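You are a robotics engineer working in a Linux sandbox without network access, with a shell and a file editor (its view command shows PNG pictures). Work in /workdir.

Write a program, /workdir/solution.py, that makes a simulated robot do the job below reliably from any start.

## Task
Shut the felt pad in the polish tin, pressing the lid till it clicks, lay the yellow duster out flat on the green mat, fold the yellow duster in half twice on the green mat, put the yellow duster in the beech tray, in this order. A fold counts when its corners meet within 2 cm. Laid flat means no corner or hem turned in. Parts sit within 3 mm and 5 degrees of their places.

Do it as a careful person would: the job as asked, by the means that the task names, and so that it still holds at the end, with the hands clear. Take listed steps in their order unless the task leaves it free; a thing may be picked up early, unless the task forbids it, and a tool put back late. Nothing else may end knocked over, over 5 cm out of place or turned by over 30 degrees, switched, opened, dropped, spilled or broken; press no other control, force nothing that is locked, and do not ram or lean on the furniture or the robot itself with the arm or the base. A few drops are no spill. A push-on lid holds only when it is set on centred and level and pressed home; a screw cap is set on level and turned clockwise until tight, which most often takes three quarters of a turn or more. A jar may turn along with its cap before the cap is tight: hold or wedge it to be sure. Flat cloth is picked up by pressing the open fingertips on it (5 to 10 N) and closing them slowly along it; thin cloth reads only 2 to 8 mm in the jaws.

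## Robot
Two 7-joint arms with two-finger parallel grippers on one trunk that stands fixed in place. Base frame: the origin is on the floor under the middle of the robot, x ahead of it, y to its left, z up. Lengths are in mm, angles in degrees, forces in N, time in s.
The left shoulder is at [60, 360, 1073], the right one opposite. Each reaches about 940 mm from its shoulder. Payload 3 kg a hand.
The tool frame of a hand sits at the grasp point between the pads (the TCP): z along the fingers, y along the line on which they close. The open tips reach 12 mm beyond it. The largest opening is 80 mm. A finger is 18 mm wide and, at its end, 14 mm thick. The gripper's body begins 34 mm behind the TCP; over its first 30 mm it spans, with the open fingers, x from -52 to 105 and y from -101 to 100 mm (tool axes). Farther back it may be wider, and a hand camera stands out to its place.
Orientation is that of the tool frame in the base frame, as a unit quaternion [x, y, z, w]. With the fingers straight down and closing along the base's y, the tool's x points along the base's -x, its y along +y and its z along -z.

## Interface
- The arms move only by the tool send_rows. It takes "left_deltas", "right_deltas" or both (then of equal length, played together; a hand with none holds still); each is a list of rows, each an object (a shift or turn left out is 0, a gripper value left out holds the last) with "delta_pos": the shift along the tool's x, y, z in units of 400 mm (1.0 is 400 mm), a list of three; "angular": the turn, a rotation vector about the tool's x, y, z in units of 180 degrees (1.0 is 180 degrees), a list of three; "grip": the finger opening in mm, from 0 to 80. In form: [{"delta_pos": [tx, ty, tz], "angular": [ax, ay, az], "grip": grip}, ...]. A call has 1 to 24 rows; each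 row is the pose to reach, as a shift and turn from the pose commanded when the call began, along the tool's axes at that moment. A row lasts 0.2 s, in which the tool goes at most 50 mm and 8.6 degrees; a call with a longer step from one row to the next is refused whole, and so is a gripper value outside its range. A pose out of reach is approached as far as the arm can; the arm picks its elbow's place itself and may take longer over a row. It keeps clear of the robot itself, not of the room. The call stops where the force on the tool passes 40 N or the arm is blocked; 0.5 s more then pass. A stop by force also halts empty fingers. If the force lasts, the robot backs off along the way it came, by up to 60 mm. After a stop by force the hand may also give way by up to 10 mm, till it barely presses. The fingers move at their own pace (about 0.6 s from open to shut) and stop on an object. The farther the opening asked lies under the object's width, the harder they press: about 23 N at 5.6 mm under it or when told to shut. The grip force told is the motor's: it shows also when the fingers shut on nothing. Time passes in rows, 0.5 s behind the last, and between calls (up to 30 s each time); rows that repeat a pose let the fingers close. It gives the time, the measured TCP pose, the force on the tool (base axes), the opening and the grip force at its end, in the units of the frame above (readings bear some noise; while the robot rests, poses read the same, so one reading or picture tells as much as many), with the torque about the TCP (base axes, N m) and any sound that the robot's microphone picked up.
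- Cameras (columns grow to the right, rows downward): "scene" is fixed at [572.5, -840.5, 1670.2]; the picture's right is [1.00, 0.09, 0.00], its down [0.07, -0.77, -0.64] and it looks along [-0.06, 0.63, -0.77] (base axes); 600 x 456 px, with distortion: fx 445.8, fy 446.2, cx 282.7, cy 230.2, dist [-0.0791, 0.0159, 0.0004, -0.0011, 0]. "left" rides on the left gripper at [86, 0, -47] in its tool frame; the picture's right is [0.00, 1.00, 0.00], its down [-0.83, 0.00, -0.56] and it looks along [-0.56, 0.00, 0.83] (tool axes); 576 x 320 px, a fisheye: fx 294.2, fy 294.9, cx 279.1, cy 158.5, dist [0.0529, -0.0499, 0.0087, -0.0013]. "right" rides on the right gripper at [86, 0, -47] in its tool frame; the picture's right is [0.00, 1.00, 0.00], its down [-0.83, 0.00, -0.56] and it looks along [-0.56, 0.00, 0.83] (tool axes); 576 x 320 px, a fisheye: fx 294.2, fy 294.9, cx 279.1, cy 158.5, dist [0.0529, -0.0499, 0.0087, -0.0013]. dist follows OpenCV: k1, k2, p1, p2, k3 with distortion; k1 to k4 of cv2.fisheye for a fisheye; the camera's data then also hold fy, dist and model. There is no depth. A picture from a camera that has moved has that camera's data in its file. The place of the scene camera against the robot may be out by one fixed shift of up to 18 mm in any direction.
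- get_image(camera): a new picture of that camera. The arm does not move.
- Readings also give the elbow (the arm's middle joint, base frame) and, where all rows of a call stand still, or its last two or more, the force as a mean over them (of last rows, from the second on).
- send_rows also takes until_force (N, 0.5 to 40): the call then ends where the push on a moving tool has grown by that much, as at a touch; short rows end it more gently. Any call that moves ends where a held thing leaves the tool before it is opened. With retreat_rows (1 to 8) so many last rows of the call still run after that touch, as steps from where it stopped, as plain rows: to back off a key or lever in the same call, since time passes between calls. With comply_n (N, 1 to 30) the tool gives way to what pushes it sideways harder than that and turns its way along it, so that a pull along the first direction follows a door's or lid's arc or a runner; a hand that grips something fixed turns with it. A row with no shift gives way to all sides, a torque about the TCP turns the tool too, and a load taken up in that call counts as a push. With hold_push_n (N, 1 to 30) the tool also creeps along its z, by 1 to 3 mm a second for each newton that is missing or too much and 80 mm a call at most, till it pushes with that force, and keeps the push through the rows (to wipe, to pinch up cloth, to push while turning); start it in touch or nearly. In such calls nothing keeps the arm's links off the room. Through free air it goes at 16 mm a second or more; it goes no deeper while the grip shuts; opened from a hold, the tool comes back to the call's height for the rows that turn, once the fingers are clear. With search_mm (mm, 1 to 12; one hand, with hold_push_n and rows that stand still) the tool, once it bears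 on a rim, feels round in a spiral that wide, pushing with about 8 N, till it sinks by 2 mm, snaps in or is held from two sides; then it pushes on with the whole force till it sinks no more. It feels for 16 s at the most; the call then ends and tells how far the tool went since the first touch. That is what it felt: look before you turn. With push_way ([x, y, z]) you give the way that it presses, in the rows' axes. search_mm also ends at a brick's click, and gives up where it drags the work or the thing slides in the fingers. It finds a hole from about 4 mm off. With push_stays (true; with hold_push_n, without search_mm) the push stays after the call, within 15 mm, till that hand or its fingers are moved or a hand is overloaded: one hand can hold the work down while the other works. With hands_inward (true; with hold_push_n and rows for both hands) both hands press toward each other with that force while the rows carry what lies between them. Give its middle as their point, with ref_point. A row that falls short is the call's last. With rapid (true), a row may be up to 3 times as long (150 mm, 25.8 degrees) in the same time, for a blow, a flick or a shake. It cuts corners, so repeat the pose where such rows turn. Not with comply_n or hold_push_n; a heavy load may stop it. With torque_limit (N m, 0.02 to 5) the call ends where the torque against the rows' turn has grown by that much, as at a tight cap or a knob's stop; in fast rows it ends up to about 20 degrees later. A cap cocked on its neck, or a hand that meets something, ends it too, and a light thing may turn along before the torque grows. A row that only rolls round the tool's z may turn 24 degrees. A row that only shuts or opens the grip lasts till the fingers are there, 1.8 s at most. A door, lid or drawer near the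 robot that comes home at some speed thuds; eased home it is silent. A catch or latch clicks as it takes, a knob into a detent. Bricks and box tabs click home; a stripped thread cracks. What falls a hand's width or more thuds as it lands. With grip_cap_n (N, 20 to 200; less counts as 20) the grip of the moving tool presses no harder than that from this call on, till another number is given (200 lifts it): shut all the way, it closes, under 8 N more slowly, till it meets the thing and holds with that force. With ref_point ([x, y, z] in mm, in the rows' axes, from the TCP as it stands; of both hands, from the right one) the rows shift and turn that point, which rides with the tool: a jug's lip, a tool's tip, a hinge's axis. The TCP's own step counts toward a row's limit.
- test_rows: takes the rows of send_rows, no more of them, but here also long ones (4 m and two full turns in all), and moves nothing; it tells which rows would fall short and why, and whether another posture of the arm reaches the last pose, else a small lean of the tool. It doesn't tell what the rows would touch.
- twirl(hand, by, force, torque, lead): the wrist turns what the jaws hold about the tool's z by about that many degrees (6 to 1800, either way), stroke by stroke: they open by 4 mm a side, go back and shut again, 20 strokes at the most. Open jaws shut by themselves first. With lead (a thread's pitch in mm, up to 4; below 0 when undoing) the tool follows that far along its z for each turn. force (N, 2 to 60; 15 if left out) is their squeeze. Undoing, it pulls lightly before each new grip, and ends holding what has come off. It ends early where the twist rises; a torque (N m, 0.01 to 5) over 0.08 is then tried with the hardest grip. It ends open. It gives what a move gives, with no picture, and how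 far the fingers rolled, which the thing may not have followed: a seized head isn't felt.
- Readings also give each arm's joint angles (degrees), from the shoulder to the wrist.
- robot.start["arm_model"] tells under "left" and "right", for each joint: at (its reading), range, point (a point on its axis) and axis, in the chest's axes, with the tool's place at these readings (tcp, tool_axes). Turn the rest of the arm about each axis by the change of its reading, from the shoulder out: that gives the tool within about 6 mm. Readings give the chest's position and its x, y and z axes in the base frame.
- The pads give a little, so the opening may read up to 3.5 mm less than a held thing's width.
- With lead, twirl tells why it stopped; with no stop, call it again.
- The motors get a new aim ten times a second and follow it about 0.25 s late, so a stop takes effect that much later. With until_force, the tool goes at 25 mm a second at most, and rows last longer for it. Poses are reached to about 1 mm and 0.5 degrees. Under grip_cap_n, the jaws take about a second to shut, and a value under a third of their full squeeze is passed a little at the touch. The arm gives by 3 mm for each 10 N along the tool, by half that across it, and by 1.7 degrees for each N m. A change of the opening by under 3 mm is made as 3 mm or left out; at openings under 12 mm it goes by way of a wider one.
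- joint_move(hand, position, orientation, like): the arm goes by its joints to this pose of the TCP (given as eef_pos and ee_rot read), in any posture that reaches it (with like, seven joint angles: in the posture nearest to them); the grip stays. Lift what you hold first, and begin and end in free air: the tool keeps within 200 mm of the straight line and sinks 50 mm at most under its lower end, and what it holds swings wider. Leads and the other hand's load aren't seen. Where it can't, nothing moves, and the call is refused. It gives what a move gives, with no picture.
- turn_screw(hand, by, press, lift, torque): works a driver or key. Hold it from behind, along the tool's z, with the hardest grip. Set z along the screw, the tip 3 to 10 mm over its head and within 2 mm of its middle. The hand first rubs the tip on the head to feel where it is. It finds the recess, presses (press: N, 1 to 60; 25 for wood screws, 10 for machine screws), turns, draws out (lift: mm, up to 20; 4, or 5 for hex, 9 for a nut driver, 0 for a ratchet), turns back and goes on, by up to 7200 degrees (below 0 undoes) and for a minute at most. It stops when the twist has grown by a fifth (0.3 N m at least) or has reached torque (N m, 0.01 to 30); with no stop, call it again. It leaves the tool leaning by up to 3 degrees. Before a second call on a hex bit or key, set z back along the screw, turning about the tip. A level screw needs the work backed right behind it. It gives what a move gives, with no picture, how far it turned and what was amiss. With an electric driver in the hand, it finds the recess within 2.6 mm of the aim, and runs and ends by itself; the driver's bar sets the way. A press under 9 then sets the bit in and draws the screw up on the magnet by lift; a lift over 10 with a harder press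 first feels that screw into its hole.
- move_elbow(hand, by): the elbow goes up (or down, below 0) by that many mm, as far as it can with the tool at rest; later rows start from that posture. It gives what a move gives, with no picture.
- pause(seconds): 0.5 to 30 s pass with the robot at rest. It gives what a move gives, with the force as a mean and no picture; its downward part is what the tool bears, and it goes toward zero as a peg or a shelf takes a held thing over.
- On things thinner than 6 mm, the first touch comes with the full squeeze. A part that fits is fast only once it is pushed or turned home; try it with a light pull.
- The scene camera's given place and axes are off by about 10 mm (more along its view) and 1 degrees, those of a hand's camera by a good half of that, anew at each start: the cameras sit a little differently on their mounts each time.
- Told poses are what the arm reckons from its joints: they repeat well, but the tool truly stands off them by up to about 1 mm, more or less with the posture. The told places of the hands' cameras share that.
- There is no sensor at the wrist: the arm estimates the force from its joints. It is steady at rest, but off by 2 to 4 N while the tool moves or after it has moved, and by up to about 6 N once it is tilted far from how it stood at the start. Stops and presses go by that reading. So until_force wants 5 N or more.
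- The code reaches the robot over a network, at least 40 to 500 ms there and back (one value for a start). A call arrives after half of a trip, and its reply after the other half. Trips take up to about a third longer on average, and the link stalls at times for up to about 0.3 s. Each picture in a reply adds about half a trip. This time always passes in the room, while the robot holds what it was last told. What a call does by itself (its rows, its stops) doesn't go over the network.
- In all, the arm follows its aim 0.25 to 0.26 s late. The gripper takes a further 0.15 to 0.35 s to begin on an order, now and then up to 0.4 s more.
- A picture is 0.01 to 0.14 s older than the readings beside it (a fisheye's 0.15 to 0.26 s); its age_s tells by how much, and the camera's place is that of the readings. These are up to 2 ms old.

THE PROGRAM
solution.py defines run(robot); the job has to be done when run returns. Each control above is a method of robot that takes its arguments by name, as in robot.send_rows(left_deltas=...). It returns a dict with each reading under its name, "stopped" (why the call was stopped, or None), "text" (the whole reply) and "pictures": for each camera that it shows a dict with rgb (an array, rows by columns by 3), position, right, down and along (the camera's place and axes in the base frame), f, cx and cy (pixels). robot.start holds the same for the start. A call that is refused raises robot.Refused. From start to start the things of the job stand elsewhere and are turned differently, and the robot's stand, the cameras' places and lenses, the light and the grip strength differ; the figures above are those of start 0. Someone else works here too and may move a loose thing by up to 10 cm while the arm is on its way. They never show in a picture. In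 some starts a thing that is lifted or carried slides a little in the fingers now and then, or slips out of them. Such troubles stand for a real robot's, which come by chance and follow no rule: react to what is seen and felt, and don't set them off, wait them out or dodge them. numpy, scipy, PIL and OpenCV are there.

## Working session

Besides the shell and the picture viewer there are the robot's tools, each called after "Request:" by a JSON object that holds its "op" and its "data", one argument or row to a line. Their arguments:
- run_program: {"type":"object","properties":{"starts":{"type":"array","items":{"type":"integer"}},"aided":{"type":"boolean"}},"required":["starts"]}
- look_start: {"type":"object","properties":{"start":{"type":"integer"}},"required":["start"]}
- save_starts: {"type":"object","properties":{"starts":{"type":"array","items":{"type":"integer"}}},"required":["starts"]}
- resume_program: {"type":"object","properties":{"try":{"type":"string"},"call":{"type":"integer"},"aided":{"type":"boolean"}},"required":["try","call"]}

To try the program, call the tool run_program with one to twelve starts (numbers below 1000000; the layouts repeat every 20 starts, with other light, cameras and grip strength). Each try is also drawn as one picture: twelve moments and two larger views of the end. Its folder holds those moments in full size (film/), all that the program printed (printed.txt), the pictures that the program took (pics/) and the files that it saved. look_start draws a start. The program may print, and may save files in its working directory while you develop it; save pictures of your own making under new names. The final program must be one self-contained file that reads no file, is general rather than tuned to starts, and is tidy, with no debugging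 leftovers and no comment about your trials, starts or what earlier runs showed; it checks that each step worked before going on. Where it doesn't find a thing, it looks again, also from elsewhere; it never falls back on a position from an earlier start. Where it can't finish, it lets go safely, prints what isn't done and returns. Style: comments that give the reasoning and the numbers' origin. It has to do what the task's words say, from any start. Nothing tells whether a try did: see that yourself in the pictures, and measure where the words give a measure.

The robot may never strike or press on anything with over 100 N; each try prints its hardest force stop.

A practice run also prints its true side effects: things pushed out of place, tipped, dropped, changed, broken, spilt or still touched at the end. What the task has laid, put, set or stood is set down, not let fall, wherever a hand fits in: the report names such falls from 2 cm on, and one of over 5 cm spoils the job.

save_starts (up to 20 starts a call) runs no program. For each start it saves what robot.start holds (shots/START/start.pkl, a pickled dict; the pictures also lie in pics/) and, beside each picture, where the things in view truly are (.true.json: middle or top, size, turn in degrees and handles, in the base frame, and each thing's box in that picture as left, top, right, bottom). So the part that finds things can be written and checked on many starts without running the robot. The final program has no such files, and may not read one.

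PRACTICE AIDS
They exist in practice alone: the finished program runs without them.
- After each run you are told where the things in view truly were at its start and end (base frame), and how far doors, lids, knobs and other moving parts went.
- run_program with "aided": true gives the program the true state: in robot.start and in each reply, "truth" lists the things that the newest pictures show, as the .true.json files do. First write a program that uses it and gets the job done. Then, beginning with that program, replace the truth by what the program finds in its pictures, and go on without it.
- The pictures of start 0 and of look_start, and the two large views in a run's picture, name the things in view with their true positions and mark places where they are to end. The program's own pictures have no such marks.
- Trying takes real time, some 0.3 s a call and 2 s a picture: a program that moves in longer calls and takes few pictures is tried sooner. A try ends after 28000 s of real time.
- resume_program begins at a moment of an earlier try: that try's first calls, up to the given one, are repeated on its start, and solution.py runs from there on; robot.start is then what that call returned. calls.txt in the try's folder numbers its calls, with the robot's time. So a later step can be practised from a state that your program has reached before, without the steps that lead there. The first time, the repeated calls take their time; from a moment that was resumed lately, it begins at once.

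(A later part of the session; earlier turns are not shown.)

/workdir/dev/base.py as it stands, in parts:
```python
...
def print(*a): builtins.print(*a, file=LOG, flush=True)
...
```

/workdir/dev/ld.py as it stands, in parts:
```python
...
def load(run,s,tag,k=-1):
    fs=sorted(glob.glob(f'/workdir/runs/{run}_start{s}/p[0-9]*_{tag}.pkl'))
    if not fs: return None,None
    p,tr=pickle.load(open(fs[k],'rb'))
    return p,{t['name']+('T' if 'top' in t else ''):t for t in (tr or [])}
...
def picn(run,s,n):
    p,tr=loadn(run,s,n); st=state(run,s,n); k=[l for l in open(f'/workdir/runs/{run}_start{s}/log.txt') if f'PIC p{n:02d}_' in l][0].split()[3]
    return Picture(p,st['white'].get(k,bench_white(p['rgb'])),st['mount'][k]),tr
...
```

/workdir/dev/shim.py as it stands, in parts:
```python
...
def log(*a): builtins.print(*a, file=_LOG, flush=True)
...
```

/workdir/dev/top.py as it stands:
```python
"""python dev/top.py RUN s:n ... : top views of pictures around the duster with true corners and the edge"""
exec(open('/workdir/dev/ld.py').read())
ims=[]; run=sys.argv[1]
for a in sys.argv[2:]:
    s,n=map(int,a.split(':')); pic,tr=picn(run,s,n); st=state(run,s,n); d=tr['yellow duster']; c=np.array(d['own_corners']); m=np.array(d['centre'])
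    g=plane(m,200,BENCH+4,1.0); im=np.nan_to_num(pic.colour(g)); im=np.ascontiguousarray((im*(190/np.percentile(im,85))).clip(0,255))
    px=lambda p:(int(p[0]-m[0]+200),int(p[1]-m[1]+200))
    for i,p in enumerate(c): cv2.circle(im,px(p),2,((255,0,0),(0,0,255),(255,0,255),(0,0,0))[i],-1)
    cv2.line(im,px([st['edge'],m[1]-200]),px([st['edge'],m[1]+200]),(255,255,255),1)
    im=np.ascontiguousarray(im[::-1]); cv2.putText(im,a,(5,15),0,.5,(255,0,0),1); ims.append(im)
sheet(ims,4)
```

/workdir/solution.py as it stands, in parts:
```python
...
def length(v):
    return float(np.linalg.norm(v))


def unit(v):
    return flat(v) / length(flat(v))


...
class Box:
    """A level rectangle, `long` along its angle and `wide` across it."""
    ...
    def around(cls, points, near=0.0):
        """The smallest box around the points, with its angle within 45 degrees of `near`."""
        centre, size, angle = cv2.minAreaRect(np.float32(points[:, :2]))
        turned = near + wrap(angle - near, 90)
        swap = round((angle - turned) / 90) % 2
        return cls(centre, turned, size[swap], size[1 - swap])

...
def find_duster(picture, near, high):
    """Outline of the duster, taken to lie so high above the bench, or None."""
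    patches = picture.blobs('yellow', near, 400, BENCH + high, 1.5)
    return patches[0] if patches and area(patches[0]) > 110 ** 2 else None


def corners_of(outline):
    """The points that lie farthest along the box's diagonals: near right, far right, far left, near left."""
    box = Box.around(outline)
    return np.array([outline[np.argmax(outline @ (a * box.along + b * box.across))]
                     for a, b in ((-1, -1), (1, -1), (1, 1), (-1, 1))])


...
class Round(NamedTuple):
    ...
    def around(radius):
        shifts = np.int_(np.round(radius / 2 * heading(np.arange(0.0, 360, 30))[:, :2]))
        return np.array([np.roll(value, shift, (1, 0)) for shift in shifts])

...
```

View /workdir/viz/b.png

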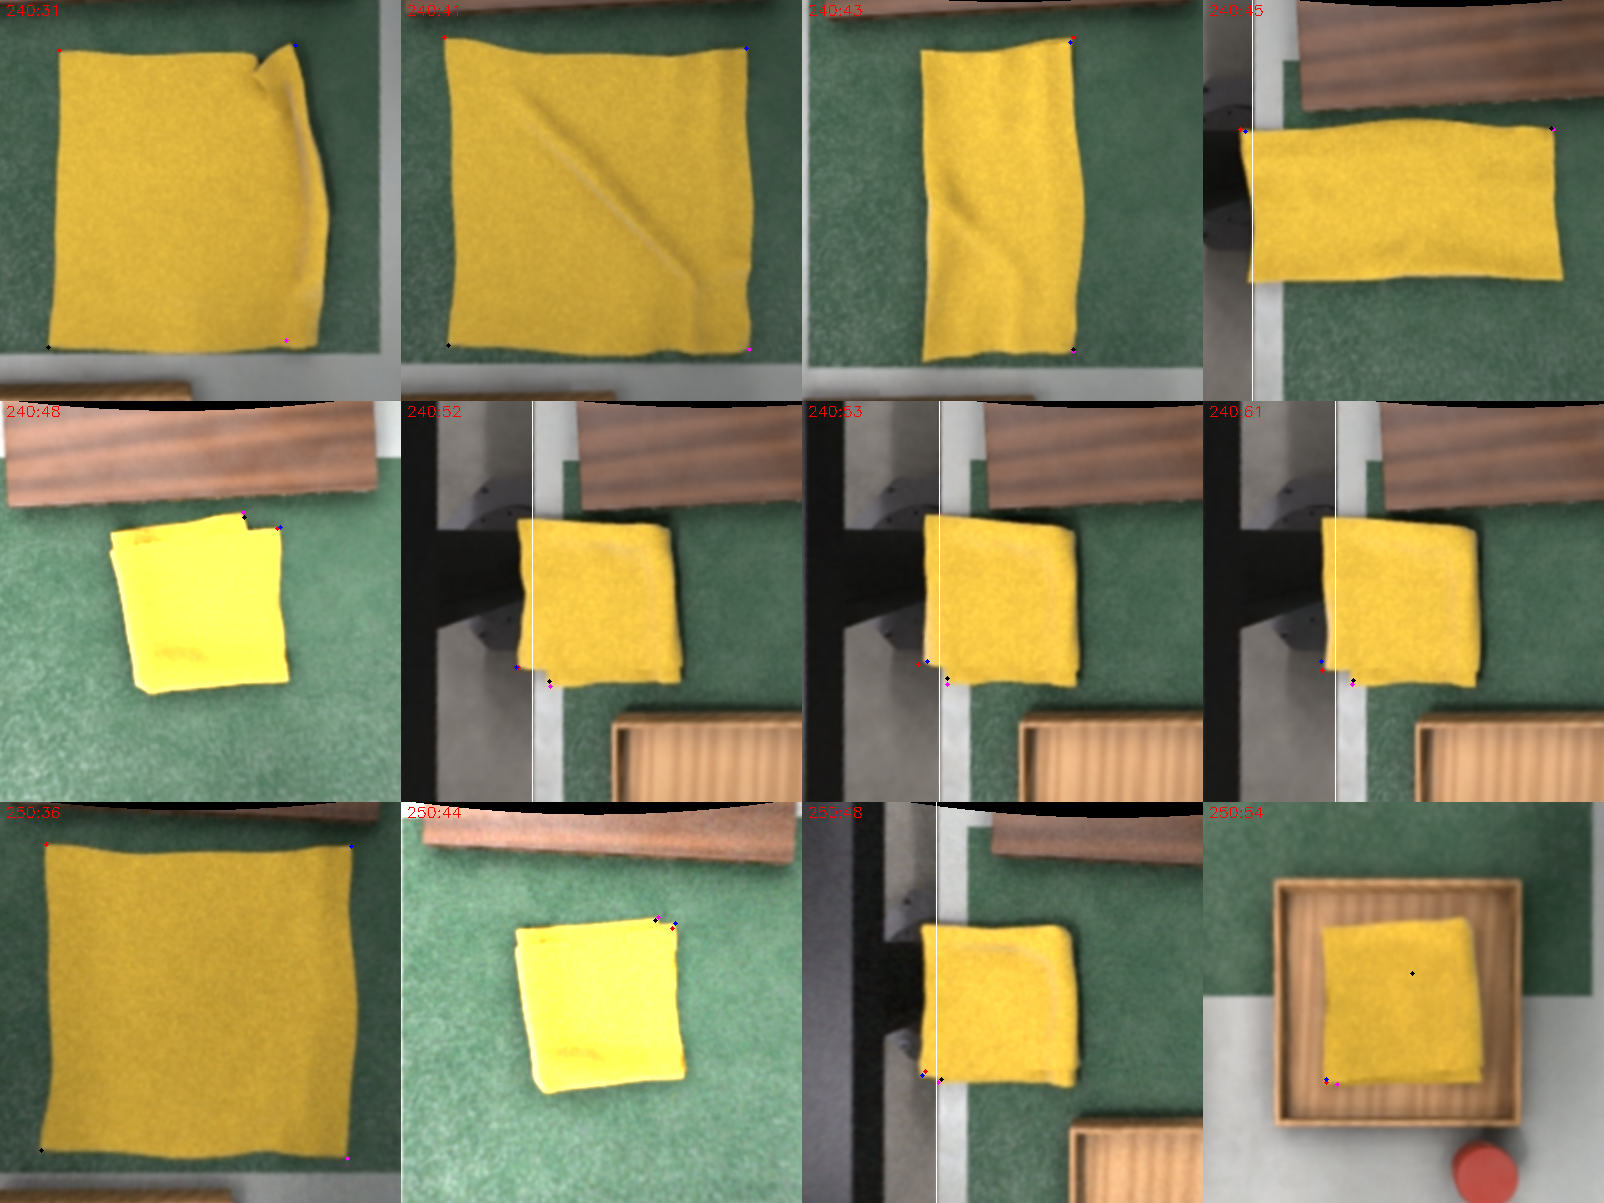

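View /workdir/viz/a.png

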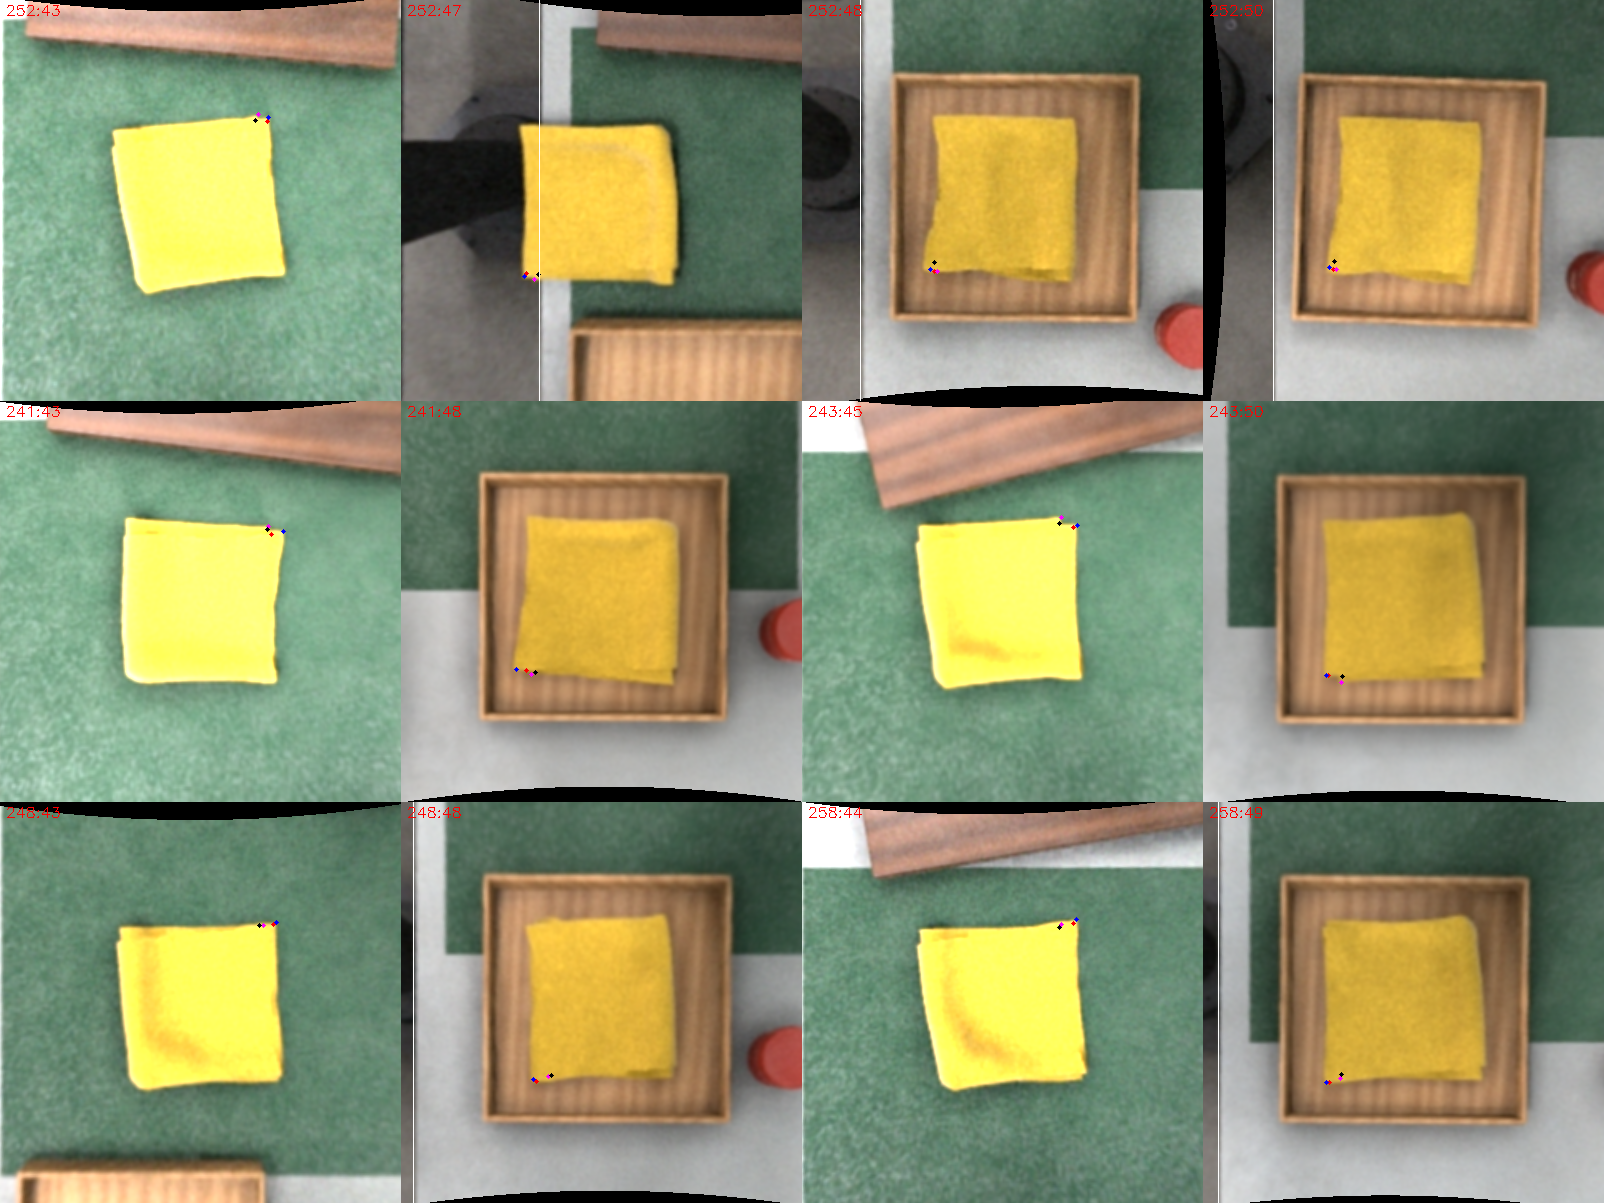

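```bash
cd /workdir; ls runs/044_start216 | grep -v -E '^(p|s)[0-9]+'; cat > dev/t30.py <<'EOF'
"""fold-2 geometry: python dev/t30.py RUN..."""
import sys,glob,re,pickle,numpy as np
np.set_printoptions(precision=0,suppress=True,linewidth=200)
for run in sys.argv[1:]:
  for d in sorted(glob.glob(f'/workdir/runs/{run}_start*'),key=lambda d:int(d.split('start')[-1])):
    L=open(d+'/log.txt').read().split('\n'); pics=[(i,re.match(r'#(\d+) PIC p(\d+)_(\S+) \w+ \((\[\[.*\]\]), ([\d.]+)',l)) for i,l in enumerate(L)]; pics=[(i,m) for i,m in pics if m]
    k=next((k for k,(i,m) in enumerate(pics) if m.group(3).startswith('see_packet')),None)
    if k is None: continue
    C=lambda k:np.array(eval(pics[k][1].group(4)),float)[:,:2]
    kb=max(j for j in range(k) if 'see_duster' in pics[j][1].group(3))
    edge=pickle.load(open(f'{d}/s{int(pics[k][1].group(2)):02d}.pk','rb'))['edge']
    near=np.argsort(C(kb)[:,0])[:2]; far=np.argsort(C(kb)[:,0])[2:]
    f0=C(kb)[far].mean(0); n0=C(kb)[near].mean(0); f1=C(k-1)[far].mean(0); n1=C(k-1)[near].mean(0); f2=C(k)[far].mean(0); n2=C(k)[near].mean(0)
    mv=[l for l in L[pics[k-1][0]:pics[k][0]] if 'fold_twice' in l and ' l [' in l and ' r [' in l]
    held=[l for l in mv if float(re.findall(r' o([\d.]+)',l)[0])<5][-1]
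    tl,tr=[np.array(x.split(', '),float) for x in re.findall(r' [lr] \[([^\]]*)\]',held)]
    print(run,d.split('start')[-1],f'jut {edge-n0[0]:3.0f} len {f0[0]-n0[0]:3.0f} dy0 {f0[1]-n0[1]:3.0f}','far@hook',f1-f0,'far@end',f2-f0,'top-far0',n2-f0,'top-tcp',n2-tl[:2],'tcpL-far0',tl[:2]-f0,'R-L',(tr-tl)[:2],'=> top-bottom',n2-f2)
EOF
python dev/t30.py 044 051
```

```text
calls.txt
film
film.png
log.txt
pics
printed.txt
solution.py
044 212 jut  12 len 310 dy0   4 far@hook [-3.  2.] far@end [2. 2.] top-far0 [0. 0.] top-tcp [27. 11.] tcpL-far0 [-27. -10.] R-L [   0. -109.] => top-bottom [-2. -2.]
044 213 jut  12 len 310 dy0   6 far@hook [-2.  3.] far@end [4. 2.] top-far0 [ 1. -0.] top-tcp [29.  7.] tcpL-far0 [-28.  -8.] R-L [   1. -110.] => top-bottom [-2. -2.]
044 214 jut   8 len 310 dy0  -2 far@hook [-8.  6.] far@end [-5.  6.] top-far0 [ 2. -2.] top-tcp [27.  9.] tcpL-far0 [-26. -11.] R-L [  -1. -109.] => top-bottom [ 6. -8.]
044 215 jut  11 len 310 dy0   2 far@hook [-4.  3.] far@end [1. 4.] top-far0 [2. 2.] top-tcp [31. 10.] tcpL-far0 [-29.  -8.] R-L [   1. -110.] => top-bottom [ 0. -2.]
044 216 jut  11 len 310 dy0   2 far@hook [-2.  3.] far@end [4. 2.] top-far0 [2. 1.] top-tcp [28.  9.] tcpL-far0 [-27.  -8.] R-L [   0. -110.] => top-bottom [-3. -1.]
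044 217 jut  12 len 309 dy0  -0 far@hook [-3.  4.] far@end [-2.  2.] top-far0 [-4.  5.] top-tcp [25. 13.] tcpL-far0 [-28.  -8.] R-L [   0. -109.] => top-bottom [-1.  2.]
044 219 jut  11 len 310 dy0  -2 far@hook [-4.  4.] far@end [-2.  6.] top-far0 [8. 0.] top-tcp [35. 11.] tcpL-far0 [-28. -11.] R-L [  -0. -109.] => top-bottom [ 9. -6.]
044 221 jut  12 len 310 dy0   4 far@hook [-4.  4.] far@end [5. 2.] top-far0 [5. 0.] top-tcp [34.  7.] tcpL-far0 [-29.  -7.] R-L [  -0. -108.] => top-bottom [ 0. -2.]
044 223 jut   9 len 308 dy0   4 far@hook [-4.  4.] far@end [-4.  4.] top-far0 [ 2. -2.] top-tcp [28.  8.] tcpL-far0 [-26. -11.] R-L [  -1. -109.] => top-bottom [ 6. -6.]
044 224 jut  12 len 310 dy0   6 far@hook [-3.  2.] far@end [-2.  2.] top-far0 [-2. -2.] top-tcp [25.  5.] tcpL-far0 [-27.  -7.] R-L [  -0. -110.] => top-bottom [-0. -4.]
044 230 jut  12 len 308 dy0   8 far@hook [-2.  2.] far@end [6. 0.] top-far0 [ 6. -4.] top-tcp [34.  6.] tcpL-far0 [-27. -10.] R-L [  -1. -109.] => top-bottom [ 0. -4.]
051 240 jut  10 len 310 dy0   2 far@hook [-6.  5.] far@end [-16.  11.] top-far0 [20. -2.] top-tcp [50.  9.] tcpL-far0 [-31. -11.] R-L [  24. -109.] => top-bottom [ 35. -13.]
051 241 jut  11 len 310 dy0   0 far@hook [-4.  3.] far@end [4. 2.] top-far0 [14. -3.] top-tcp [46.  6.] tcpL-far0 [-33.  -9.] R-L [  18. -110.] => top-bottom [10. -5.]
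051 243 jut   9 len 310 dy0   3 far@hook [-6.  4.] far@end [-10.   4.] top-far0 [ 5. -2.] top-tcp [36.  6.] tcpL-far0 [-31.  -8.] R-L [  18. -110.] => top-bottom [15. -6.]
051 245 jut  10 len 310 dy0   2 far@hook [-6.  4.] far@end [-14.   7.] top-far0 [-5.  4.] top-tcp [25. 12.] tcpL-far0 [-30.  -8.] R-L [  18. -110.] => top-bottom [ 8. -3.]
051 248 jut   9 len 310 dy0   0 far@hook [-6. -2.] far@end [-9. -0.] top-far0 [4. 2.] top-tcp [32. 14.] tcpL-far0 [-27. -12.] R-L [  12. -109.] => top-bottom [14.  2.]
051 250 jut   7 len 310 dy0   2 far@hook [-7.  5.] far@end [-16.   7.] top-far0 [2. 0.] top-tcp [29. 10.] tcpL-far0 [-28. -10.] R-L [  18. -110.] => top-bottom [17. -7.]
051 252 jut  11 len 308 dy0   0 far@hook [-5.  4.] far@end [-12.   7.] top-far0 [-1.  5.] top-tcp [29. 14.] tcpL-far0 [-30.  -9.] R-L [  15. -110.] => top-bottom [11. -2.]
051 253 jut  10 len 310 dy0   0 far@hook [-6. -2.] far@end [-6. -0.] top-far0 [4. 3.] top-tcp [28. 14.] tcpL-far0 [-23. -11.] R-L [   9. -110.] => top-bottom [11.  4.]
051 255 jut  11 len 310 dy0   2 far@hook [-5.  4.] far@end [-6.  8.] top-far0 [3. 4.] top-tcp [33. 14.] tcpL-far0 [-30. -11.] R-L [  23. -110.] => top-bottom [ 9. -5.]
051 256 jut   9 len 310 dy0   2 far@hook [-6.  5.] far@end [-9.  8.] top-far0 [-2.  3.] top-tcp [26. 10.] tcpL-far0 [-28.  -8.] R-L [  18. -109.] => top-bottom [ 7. -6.]
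051 258 jut  13 len 310 dy0   0 far@hook [-5. -2.] far@end [-8. -1.] top-far0 [6. 4.] top-tcp [34. 14.] tcpL-far0 [-27. -10.] R-L [  15. -109.] => top-bottom [14.  4.]
051 259 jut  10 len 310 dy0   0 far@hook [-6.  3.] far@end [-13.   6.] top-far0 [-2.  4.] top-tcp [26. 13.] tcpL-far0 [-28.  -8.] R-L [  15. -110.] => top-bottom [10. -2.]
```

```bash
cd /workdir; cat dev/ld.py; diff <(sed -n '/def take_hems/,/def fetch_duster/p;/def fold_twice/,/def see_packet/p' runs/044_start216/solution.py) <(sed -n '/def take_hems/,/def fetch_duster/p;/def fold_twice/,/def see_packet/p' fin/d_job.py); cat > dev/t31.py <<'EOF'
"""shear of the strip: python dev/t31.py RUN..."""
exec(open('/workdir/dev/ld.py').read())
import re
np.set_printoptions(precision=0,suppress=True,linewidth=200)
for run in sys.argv[1:]:
  for d in sorted(glob.glob(f'/workdir/runs/{run}_start*'),key=lambda d:int(d.split('start')[-1])):
    s=int(d.split('start')[-1]); out=[]
    for l in open(d+'/log.txt'):
        m=re.match(r'#(\d+) PIC p(\d+)_(\S+)-see_duster \w+ \((\[\[.*\]\]), ([\d.]+)',l)
        if not m: continue
        o=float(m.group(5)); c=np.array(eval(m.group(4)),float)*[1,1,0]
        if m.group(3)=='fold_once' or .45<o<.6 and m.group(3) in('fold_twice','turn_duster','take_hems'):
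            pic,tr=picn(run,s,int(m.group(2))); ol=find_duster(pic,c.mean(0),4); k=corners_of(ol)
            if m.group(3)=='fold_once': out.append(f'flat d{length(k[0]-k[2])-length(k[1]-k[3]):3.0f}'); continue
            if m.group(3)=='fold_twice': op,fo,al=k[[2,1]],k[[3,0]],-Y    # first: the end that will be near
            else: op,fo=k[[3,2]],k[[0,1]]
            al=unit(op[1]-op[0]+fo[1]-fo[0]); sh=(fo-op)@al
            out.append(f'{m.group(3)[:6]} near{sh[0]:3.0f} far{sh[1]:3.0f} a{Box.around(ol).angle:4.1f}')
    print(run,s,' | '.join(out))
EOF
python dev/t31.py 044 051
```

```text
import sys, pickle, glob, numpy as np, cv2, time
exec(open('/workdir/fin/a_head.py').read()); exec(open('/workdir/fin/c_vision.py').read())
np.set_printoptions(precision=1,suppress=True,linewidth=170)
def load(run,s,tag,k=-1):
    fs=sorted(glob.glob(f'/workdir/runs/{run}_start{s}/p[0-9]*_{tag}.pkl'))
    if not fs: return None,None
    p,tr=pickle.load(open(fs[k],'rb'))
    return p,{t['name']+('T' if 'top' in t else ''):t for t in (tr or [])}
def loadn(run,s,n):
    f=glob.glob(f'/workdir/runs/{run}_start{s}/p{n:02d}_*.pkl')[0]
    p,tr=pickle.load(open(f,'rb'))
    return p,{t['name']+('T' if 'top' in t else ''):t for t in (tr or [])}
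def state(run,s,n): return pickle.load(open(f'/workdir/runs/{run}_start{s}/s{n:02d}.pk','rb'))
def picn(run,s,n):
    p,tr=loadn(run,s,n); st=state(run,s,n); k=[l for l in open(f'/workdir/runs/{run}_start{s}/log.txt') if f'PIC p{n:02d}_' in l][0].split()[3]
    return Picture(p,st['white'].get(k,bench_white(p['rgb'])),st['mount'][k]),tr
def sheet(ims,cols,scale=1):
    from PIL import Image
    ims=[cv2.resize(np.uint8(np.nan_to_num(i).clip(0,255)),None,fx=scale,fy=scale,interpolation=cv2.INTER_AREA) for i in ims]
    ims+= [np.zeros_like(ims[0])]*(-len(ims)%cols)
    Image.fromarray(np.vstack([np.hstack(ims[i:i+cols]) for i in range(0,len(ims),cols)])).save('/workdir/viz/a.png')
5c5
<         Returns its outline, the hands' y, and how far it jutted out."""
---
>         Returns its outline and, for each hand, its y and how far the hems jutted out there."""
8a9
>             """The x of the duster's two ends in line with each hand."""
10,12c11
<             rim = outline - box.centre
<             line = (rim @ box.along)[abs(rim @ box.across - asides[loose]) < 8]
<             return box, line.min(), line.max()
---
>             return {hand: outline[abs((outline - box.centre) @ box.across - aside) < 8, 0] for hand, aside in asides.items()}
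14,15c13
<         _, near, far = ends(outline)
<         span, slides = far - near, 0
---
>         spans, slides = {hand: np.ptp(xs) for hand, xs in ends(outline).items()}, 0
18,19c16,17
<             box, near, far = ends(outline)
<             jut = self.edge - box.centre[0] - min(near, far - span)
---
>             juts = {hand: self.edge - min(xs.min(), xs.max() - spans[hand]) for hand, xs in ends(outline).items()}
>             box, jut = Box.around(outline), juts[loose]
23,24c21,22
<                 if self.hook(ys, 2 if span > 0.75 * CLOTH else 4):
<                     return outline, ys, jut
---
>                 if self.hook(ys, 2 if spans[loose] > 0.75 * CLOTH else 4):
>                     return outline, ys, juts
45c43
<         outline, ys, jut = self.take_hems(outline, 'left', 14, 4)
---
>         outline, ys, juts = self.take_hems(outline, 'left', 14, 4)
47d44
<         far = (far_open[0] + far_folded[0]) / 2
48a46,47
>         # The hems lead and end in the jaws' depth: 13 mm beyond the TCP, and as much again as they jutted out.
>         ends = {'left': far_open[0] - 13 - juts['left'], 'right': far_folded[0] - 13 - juts['right']}
51c50
<             return {hand: self.hem_aim(hand, x, y + 2.5 * SIDE[hand] + skew, high, roll, grip) for hand, y in ys.items()}
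---
>             return {hand: self.hem_aim(hand, ends[hand] + x, y + 2.5 * SIDE[hand] + skew, high, roll, grip) for hand, y in ys.items()}
53,58c52,55
<         # The hems lead and end in the jaws' depth, 30 mm beyond the TCP; the fingers roll over with them.
<         end = far - 16 - jut
<         self.arms.move(stage(far - 160, 120, 0), stage(far - 90, 100, -10),
<                        stage(end - 8, 55, -20), stage(end, 30, -20), step=20, within=2)
<         self.arms.move(stage(end + 7, 32, -20, 20), stage(end + 22, 45, -20, 30), stage(end + 35, 90, -15, 30), step=10, within=10)
<         self.duster = np.array([far - 75, self.hem_line, 0])
---
>         # The fingers roll over with the hems, and leave them by opening and going on.
>         self.arms.move(stage(-130, 120, 0), stage(-60, 100, -10), stage(-8, 55, -20), stage(0, 30, -20), step=20, within=2)
>         self.arms.move(stage(7, 32, -20, 20), stage(22, 45, -20, 30), stage(35, 90, -15, 30), step=10, within=10)
>         self.duster = far_open - CLOTH / 4 * (X + Y)
044 212 flat d -2 | fold_t near  6 far  9 a-0.3 | turn_d near  4 far  5 a-0.3 | take_h near  5 far  8 a 1.1 | take_h near  5 far  8 a 0.3
044 213 flat d  2 | fold_t near  6 far  6 a-0.3 | turn_d near  4 far  6 a-4.2 | take_h near  6 far  9 a 0.6
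044 214 flat d  2 | fold_t near  3 far  6 a-0.3 | turn_d near  3 far  7 a-0.6 | take_h near  5 far  6 a-0.3 | take_h near  5 far  8 a-0.6
044 215 flat d -3 | fold_t near  5 far  9 a 0.6 | turn_d near  5 far  5 a-0.3 | take_h near  5 far  7 a 0.6 | take_h near  5 far  6 a 0.3
044 216 flat d -5 | fold_t near  6 far  9 a 2.7 | turn_d near  1 far  9 a 0.4 | take_h near  5 far  8 a 0.0 | take_h near  3 far  6 a 0.0
044 217 flat d -7 | fold_t near  6 far  6 a-0.6 | turn_d near  3 far  8 a 0.4 | take_h near  3 far  7 a 0.3
044 218 flat d -6 | fold_t near  4 far  7 a 0.4 | turn_d near  2 far  5 a 0.0 | take_h near  3 far  6 a 0.3
044 219 flat d -7 | fold_t near  4 far  4 a-1.2 | turn_d near  1 far  7 a 0.0 | take_h near -0 far  4 a-0.6
044 221 flat d  3 | fold_t near  6 far  8 a-0.6 | turn_d near  4 far  5 a-0.3 | take_h near  8 far  8 a 1.0
044 223 flat d  3 | fold_t near  4 far  4 a 0.0 | turn_d near  3 far  5 a-0.9 | take_h near  6 far  8 a 1.1 | take_h near  7 far  7 a 0.3
044 224 flat d  2 | fold_t near -0 far  3 a-0.6 | turn_d near  3 far  2 a-0.3 | take_h near  6 far  4 a 0.6
044 230 flat d -5 | fold_t near  4 far  1 a-0.6 | turn_d near  4 far  2 a 0.0 | take_h near  5 far  2 a 0.6
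051 240 flat d-14 | fold_t near 11 far 10 a 0.0 | turn_d near  9 far  7 a-0.6 | take_h near  9 far  9 a 0.6
051 241 flat d  6 | fold_t near  9 far 12 a 0.4 | turn_d near  4 far  7 a-0.8 | take_h near  7 far 10 a 0.3
051 243 flat d -1 | fold_t near  2 far  5 a-0.3 | turn_d near  5 far  7 a 0.0 | take_h near  7 far  7 a 0.0 | take_h near  6 far  8 a 0.0
051 245 flat d  2 | fold_t near  6 far 14 a 0.0 | turn_d near  3 far  7 a-0.6 | take_h near  4 far 11 a 0.0 | take_h near  3 far 12 a 0.3
051 248 flat d  3 | fold_t near  6 far  6 a-0.3 | turn_d near  2 far  9 a 0.7 | take_h near  0 far  9 a-0.3
051 250 flat d  2 | fold_t near  5 far 10 a-0.7 | turn_d near  5 far  6 a 0.3 | take_h near  6 far  8 a 0.8 | take_h near  6 far  8 a 0.0
051 252 flat d -5 | fold_t near  5 far  9 a 0.6 | turn_d near -1 far  5 a-0.6 | take_h near  3 far  6 a 0.6
051 253 flat d  1 | fold_t near  5 far 10 a 0.0 | turn_d near  4 far  9 a 0.4 | take_h near  2 far  9 a 1.1 | take_h near  0 far  8 a-0.3
051 255 flat d  4 | fold_t near  9 far 12 a 0.3 | turn_d near  6 far  6 a-0.3 | take_h near  9 far 11 a 0.6
051 256 flat d  2 | fold_t near  5 far 10 a 2.0 | turn_d near  3 far  7 a-0.7 | take_h near  4 far  8 a 0.6 | take_h near  4 far  8 a 0.3
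051 258 flat d  4 | fold_t near  6 far 12 a 0.0 | turn_d near  4 far  8 a-2.6 | take_h near  4 far 10 a 0.9 | take_h near  4 far 10 a 0.0
051 259 flat d -5 | fold_t near  5 far  7 a-0.6 | turn_d near  5 far  6 a 0.0 | take_h near  3 far  7 a 0.6 | take_h near  2 far  8 a 0.3
```

```bash
cd /workdir; first(){ for d in runs/$1_start*; do s=${d##*start}; n=$(grep -m1 -oE 'PIC p[0-9]+_(smooth|lay_flat)-see_duster' $d/log.txt | grep -oE '[0-9]+'); echo -n "$s:$n "; done; }; python dev/top.py 044 $(first 044); cp viz/a.png viz/b.png; python dev/top.py 051 $(first 051); for r in 044 051; do for d in runs/${r}_start*; do echo -n "$(grep -cE 'PIC p[0-9]+_(smooth|lay_flat)-see_duster' $d/log.txt) "; done; echo; done
```

```text
3 4 4 3 3 3 3 3 4 12 4 3 
11 4 3 4 4 4 3 4 9 4 4 3 
```

View /workdir/viz/b.png

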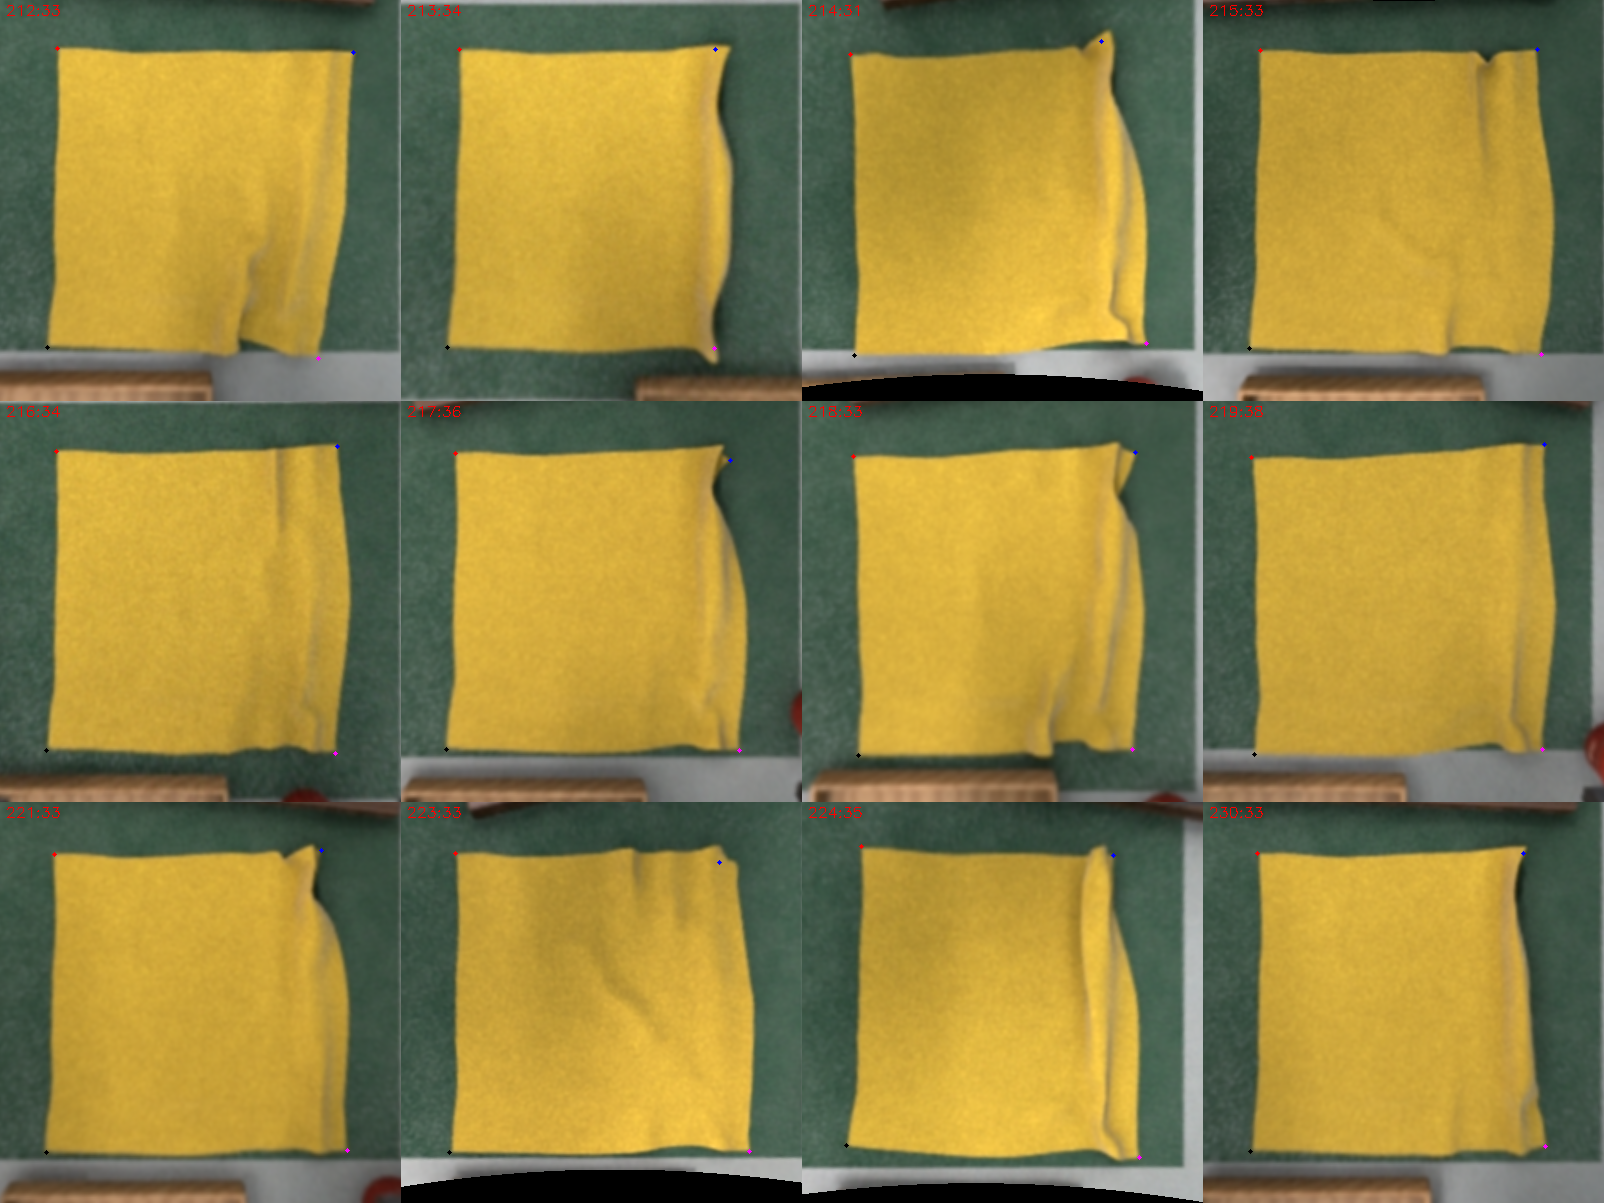

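View /workdir/viz/a.png

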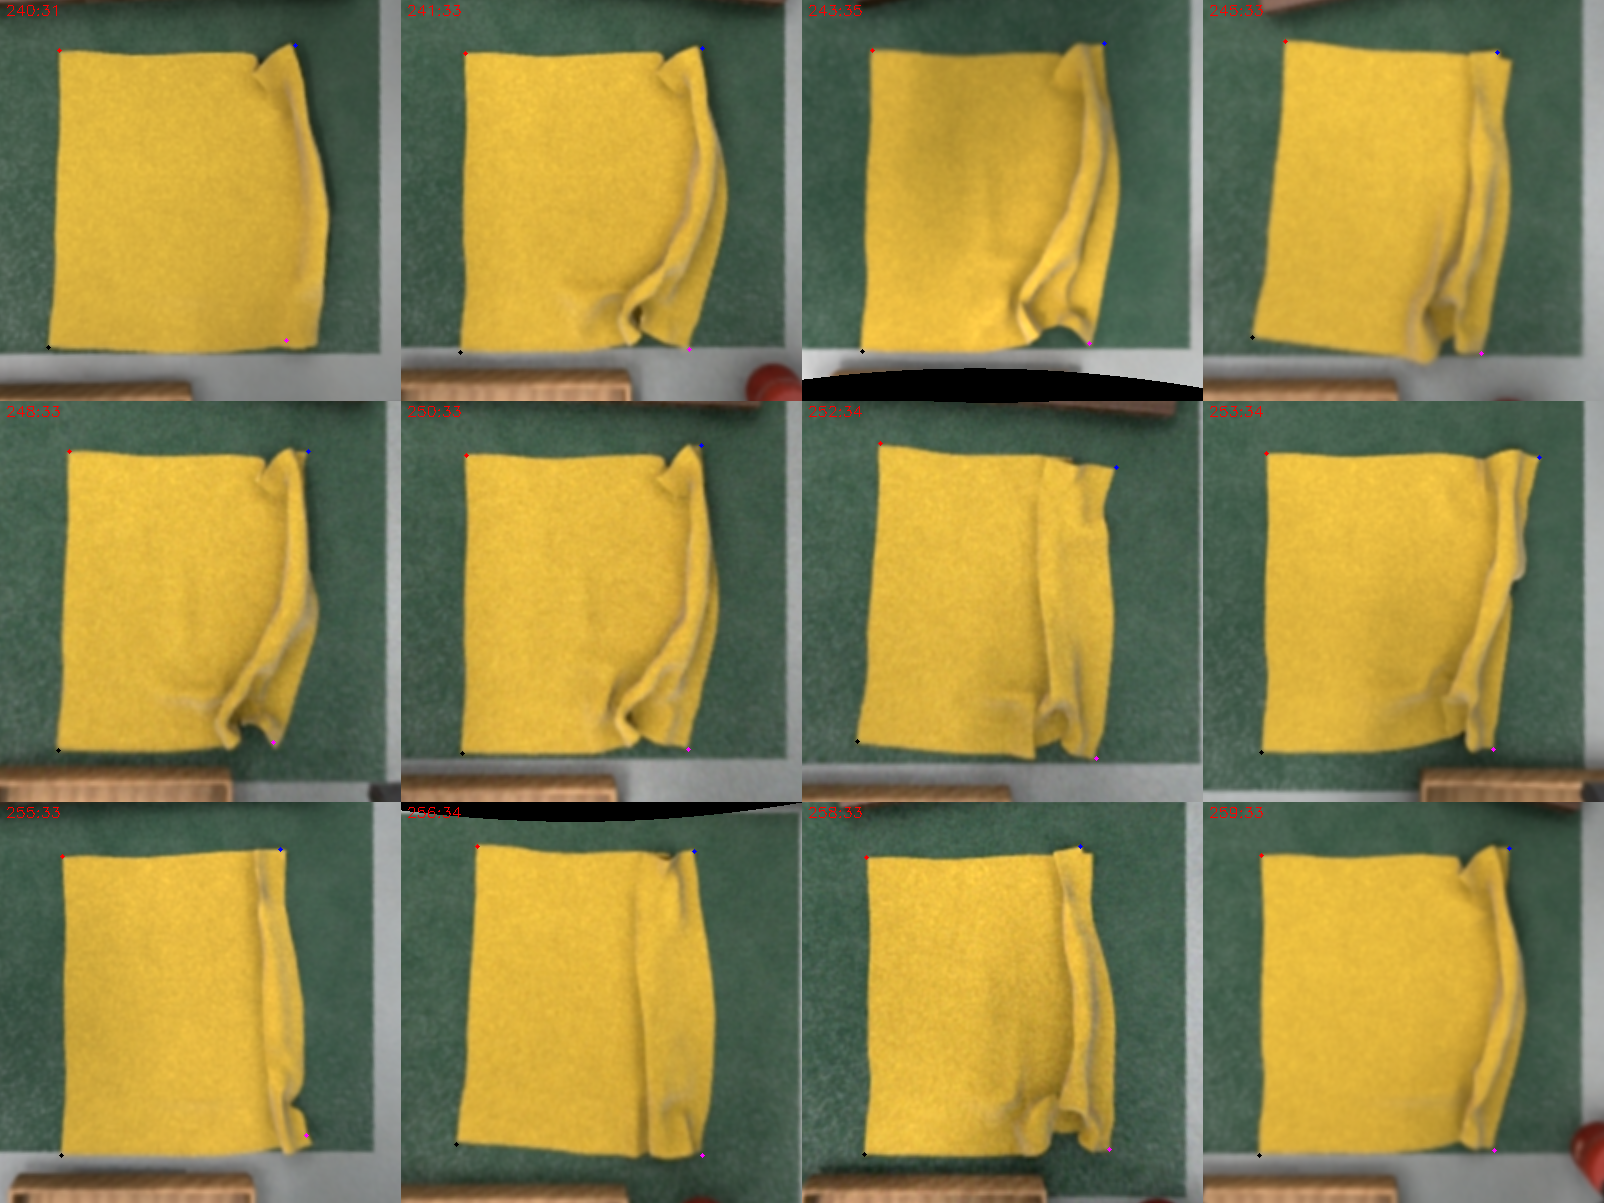

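```bash
cd /workdir; for s in 252 245; do sed -n '/p47_take_hems\|p48_take_hems/,$p' runs/051_start$s/log.txt | grep -A14 "grip_cap_n" | head -12 | cut -c1-260; echo; done; ls runs/051_start252/film runs/051_start252/pics | head -30
```

```text
#304 t=439.8 take_hems/hook n=14 {'grip_cap_n': 40} l [354.6, 71.6, 763.9] F[4, -2, 3] o5.5 q[-31, 47, 60, 148, -122, 40, 39] r [354.4, -36.6, 764.2] F[2, -1, 3] o4.4 q[-23, 46, 58, 144, -118, 39, 41]   
#305 t=440.6 take_hems/hook n=1 {'grip_cap_n': 40} l [354.6, 71.6, 763.9] F[4, -2, 3] o5.5 q[-31, 47, 60, 148, -122, 40, 39] r [354.4, -36.6, 764.2] F[2, -1, 3] o4.4 q[-23, 46, 58, 144, -118, 39, 41]   
#306 t=443.7 take_hems/hook n=13  l [439.9, 71.8, 850.4] F[1, -2, 1] o4.9 q[-44, 41, 70, 142, -79, 32, 0] r [440.1, -38.1, 850.5] F[0, 1, 0] o4.2 q[-36, 41, 68, 139, -78, 32, 1]   
#307 t=448.3 put_in_tray n=20  l [596.7, -161.7, 949.7] F[1, 0, -1] o4.9 q[1, 61, 65, 77, -51, 66, -23] r [596.0, -269.2, 950.6] F[0, 0, 0] o4.2 q[-71, 53, 85, 124, -52, 60, -47]   
#308 t=453.7 put_in_tray n=24  l [455.4, -164.4, 770.7] F[2, -2, 4] o5.5 q[9, 56, 45, 106, -90, 37, 21] r [453.1, -270.8, 772.1] F[3, 0, 4] o4.2 q[-73, 53, 59, 148, -123, 29, 0]   
#309 t=455.6 put_in_tray n=7  l [445.1, -162.7, 818.6] F[0, -1, 1] o34.3 q[2, 54, 54, 108, -72, 40, 7] r [447.3, -270.5, 818.3] F[1, 0, -2] o34.3 q[-77, 43, 68, 152, -87, 26, -23]   
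#310 t=457.8 put_in_tray n=7  l [541.4, -121.6, 900.1] F[1, -1, 0] o34.3 q[-8, 56, 64, 99, -53, 54, -17] r [540.4, -230.2, 900.7] F[0, -1, 0] o34.3 q[-70, 49, 81, 135, -54, 48, -41]   
#311 t=460.1 stand_aside/fly n=9  l [479.3, 189.2, 1009.8] F[0, -2, 0] o34.3   
#312 t=461.9 see_duster/fly n=6  r [526.7, -210.9, 1109.6] F[2, 0, 0] o79.8   
#314 PIC p48_see_packet-see_duster right ([[421, -282, 772], [417, -280, 771], [424, -282, 769], [421, -273, 762]], 0.25, 772.0)
#315 t=466.3 see_tray/fly n=13  r [501.1, -210.2, 1109.9] F[1, -1, 0] o79.8   
#317 PIC p49_slide_tray-see_tray right ([[421, -282, 772], [417, -280, 771], [424, -282, 769], [421, -273, 762]], 0.25, 772.0)

#318 t=476.6 take_hems/hook n=14 {'grip_cap_n': 40} l [305.6, 69.7, 764.1] F[0, -1, 6] o4.4 q[-28, 45, 61, 153, -123, 42, 47] r [305.5, -39.3, 763.3] F[1, 0, 4] o4.6 q[-26, 50, 62, 150, -121, 47, 45]   
#319 t=477.3 take_hems/hook n=1 {'grip_cap_n': 40} l [305.7, 69.7, 764.1] F[0, -1, 6] o4.4 q[-28, 45, 61, 153, -123, 42, 47] r [305.5, -39.3, 763.3] F[1, 0, 4] o4.6 q[-26, 50, 62, 150, -121, 47, 45]   
#320 t=480.5 take_hems/hook n=13  l [389.9, 69.5, 850.4] F[0, 1, 0] o4.2 q[-45, 36, 73, 148, -82, 29, 6] r [389.7, -39.8, 850.9] F[1, 0, 0] o4.2 q[-42, 45, 74, 145, -86, 36, 10]   
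#321 t=485.2 put_in_tray n=21  l [595.3, -161.3, 948.6] F[-1, 0, 0] o4.2 q[1, 60, 63, 78, -49, 65, -24] r [595.6, -269.7, 949.4] F[1, -1, 1] o4.2 q[-71, 58, 87, 124, -56, 63, -45]   
#322 t=490.4 put_in_tray n=23  l [451.9, -164.0, 771.6] F[0, -1, 2] o4.2 q[10, 54, 44, 106, -89, 36, 21] r [451.5, -270.0, 771.8] F[1, -1, 3] o4.4 q[-78, 61, 62, 150, -122, 36, -6]   
#323 t=492.4 put_in_tray n=7  l [444.7, -162.6, 819.7] F[-1, 0, 0] o34.2 q[3, 53, 53, 108, -72, 40, 7] r [444.7, -270.6, 818.9] F[1, 0, 0] o34.2 q[-82, 52, 72, 153, -92, 35, -22]   
#324 t=494.3 put_in_tray n=7  l [539.3, -121.2, 899.9] F[-2, 2, -1] o34.2 q[-8, 56, 64, 99, -52, 53, -17] r [540.0, -230.1, 900.1] F[0, -1, 0] o34.2 q[-71, 56, 83, 134, -61, 53, -37]   
#325 t=496.7 stand_aside/fly n=9  l [478.0, 188.9, 1009.8] F[-2, 1, 1] o34.2   
#326 t=499.2 see_duster/fly n=6  r [500.2, -211.2, 1109.9] F[0, 0, 0] o79.6   
#328 PIC p49_see_packet-see_duster right ([[424, -282, 751], [422, -283, 749], [430, -285, 749], [431, -283, 747]], 0.26, 773.0)
#329 t=503.3 see_tray/fly n=12  r [499.0, -209.4, 1110.1] F[1, 0, 0] o79.6   
#331 PIC p50_slide_tray-see_tray right ([[424, -282, 751], [422, -283, 749], [430, -285, 749], [431, -283, 747]], 0.26, 773.0)

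runs/051_start252/film:
00_0s.png
01_28s.png
02_52s.png
03_75s.png
04_97s.png
05_126s.png
06_169s.png
07_209s.png
08_260s.png
09_322s.png
10_402s.png
11_481s.png

runs/051_start252/pics:
000_left.json
000_left.png
000_right.json
000_right.png
000_scene.json
000_scene.png
003_left.json
003_left.png
005_right.json
005_right.png
010_left.json
010_left.png
014_left.json
014_left.png
017_left.json
```

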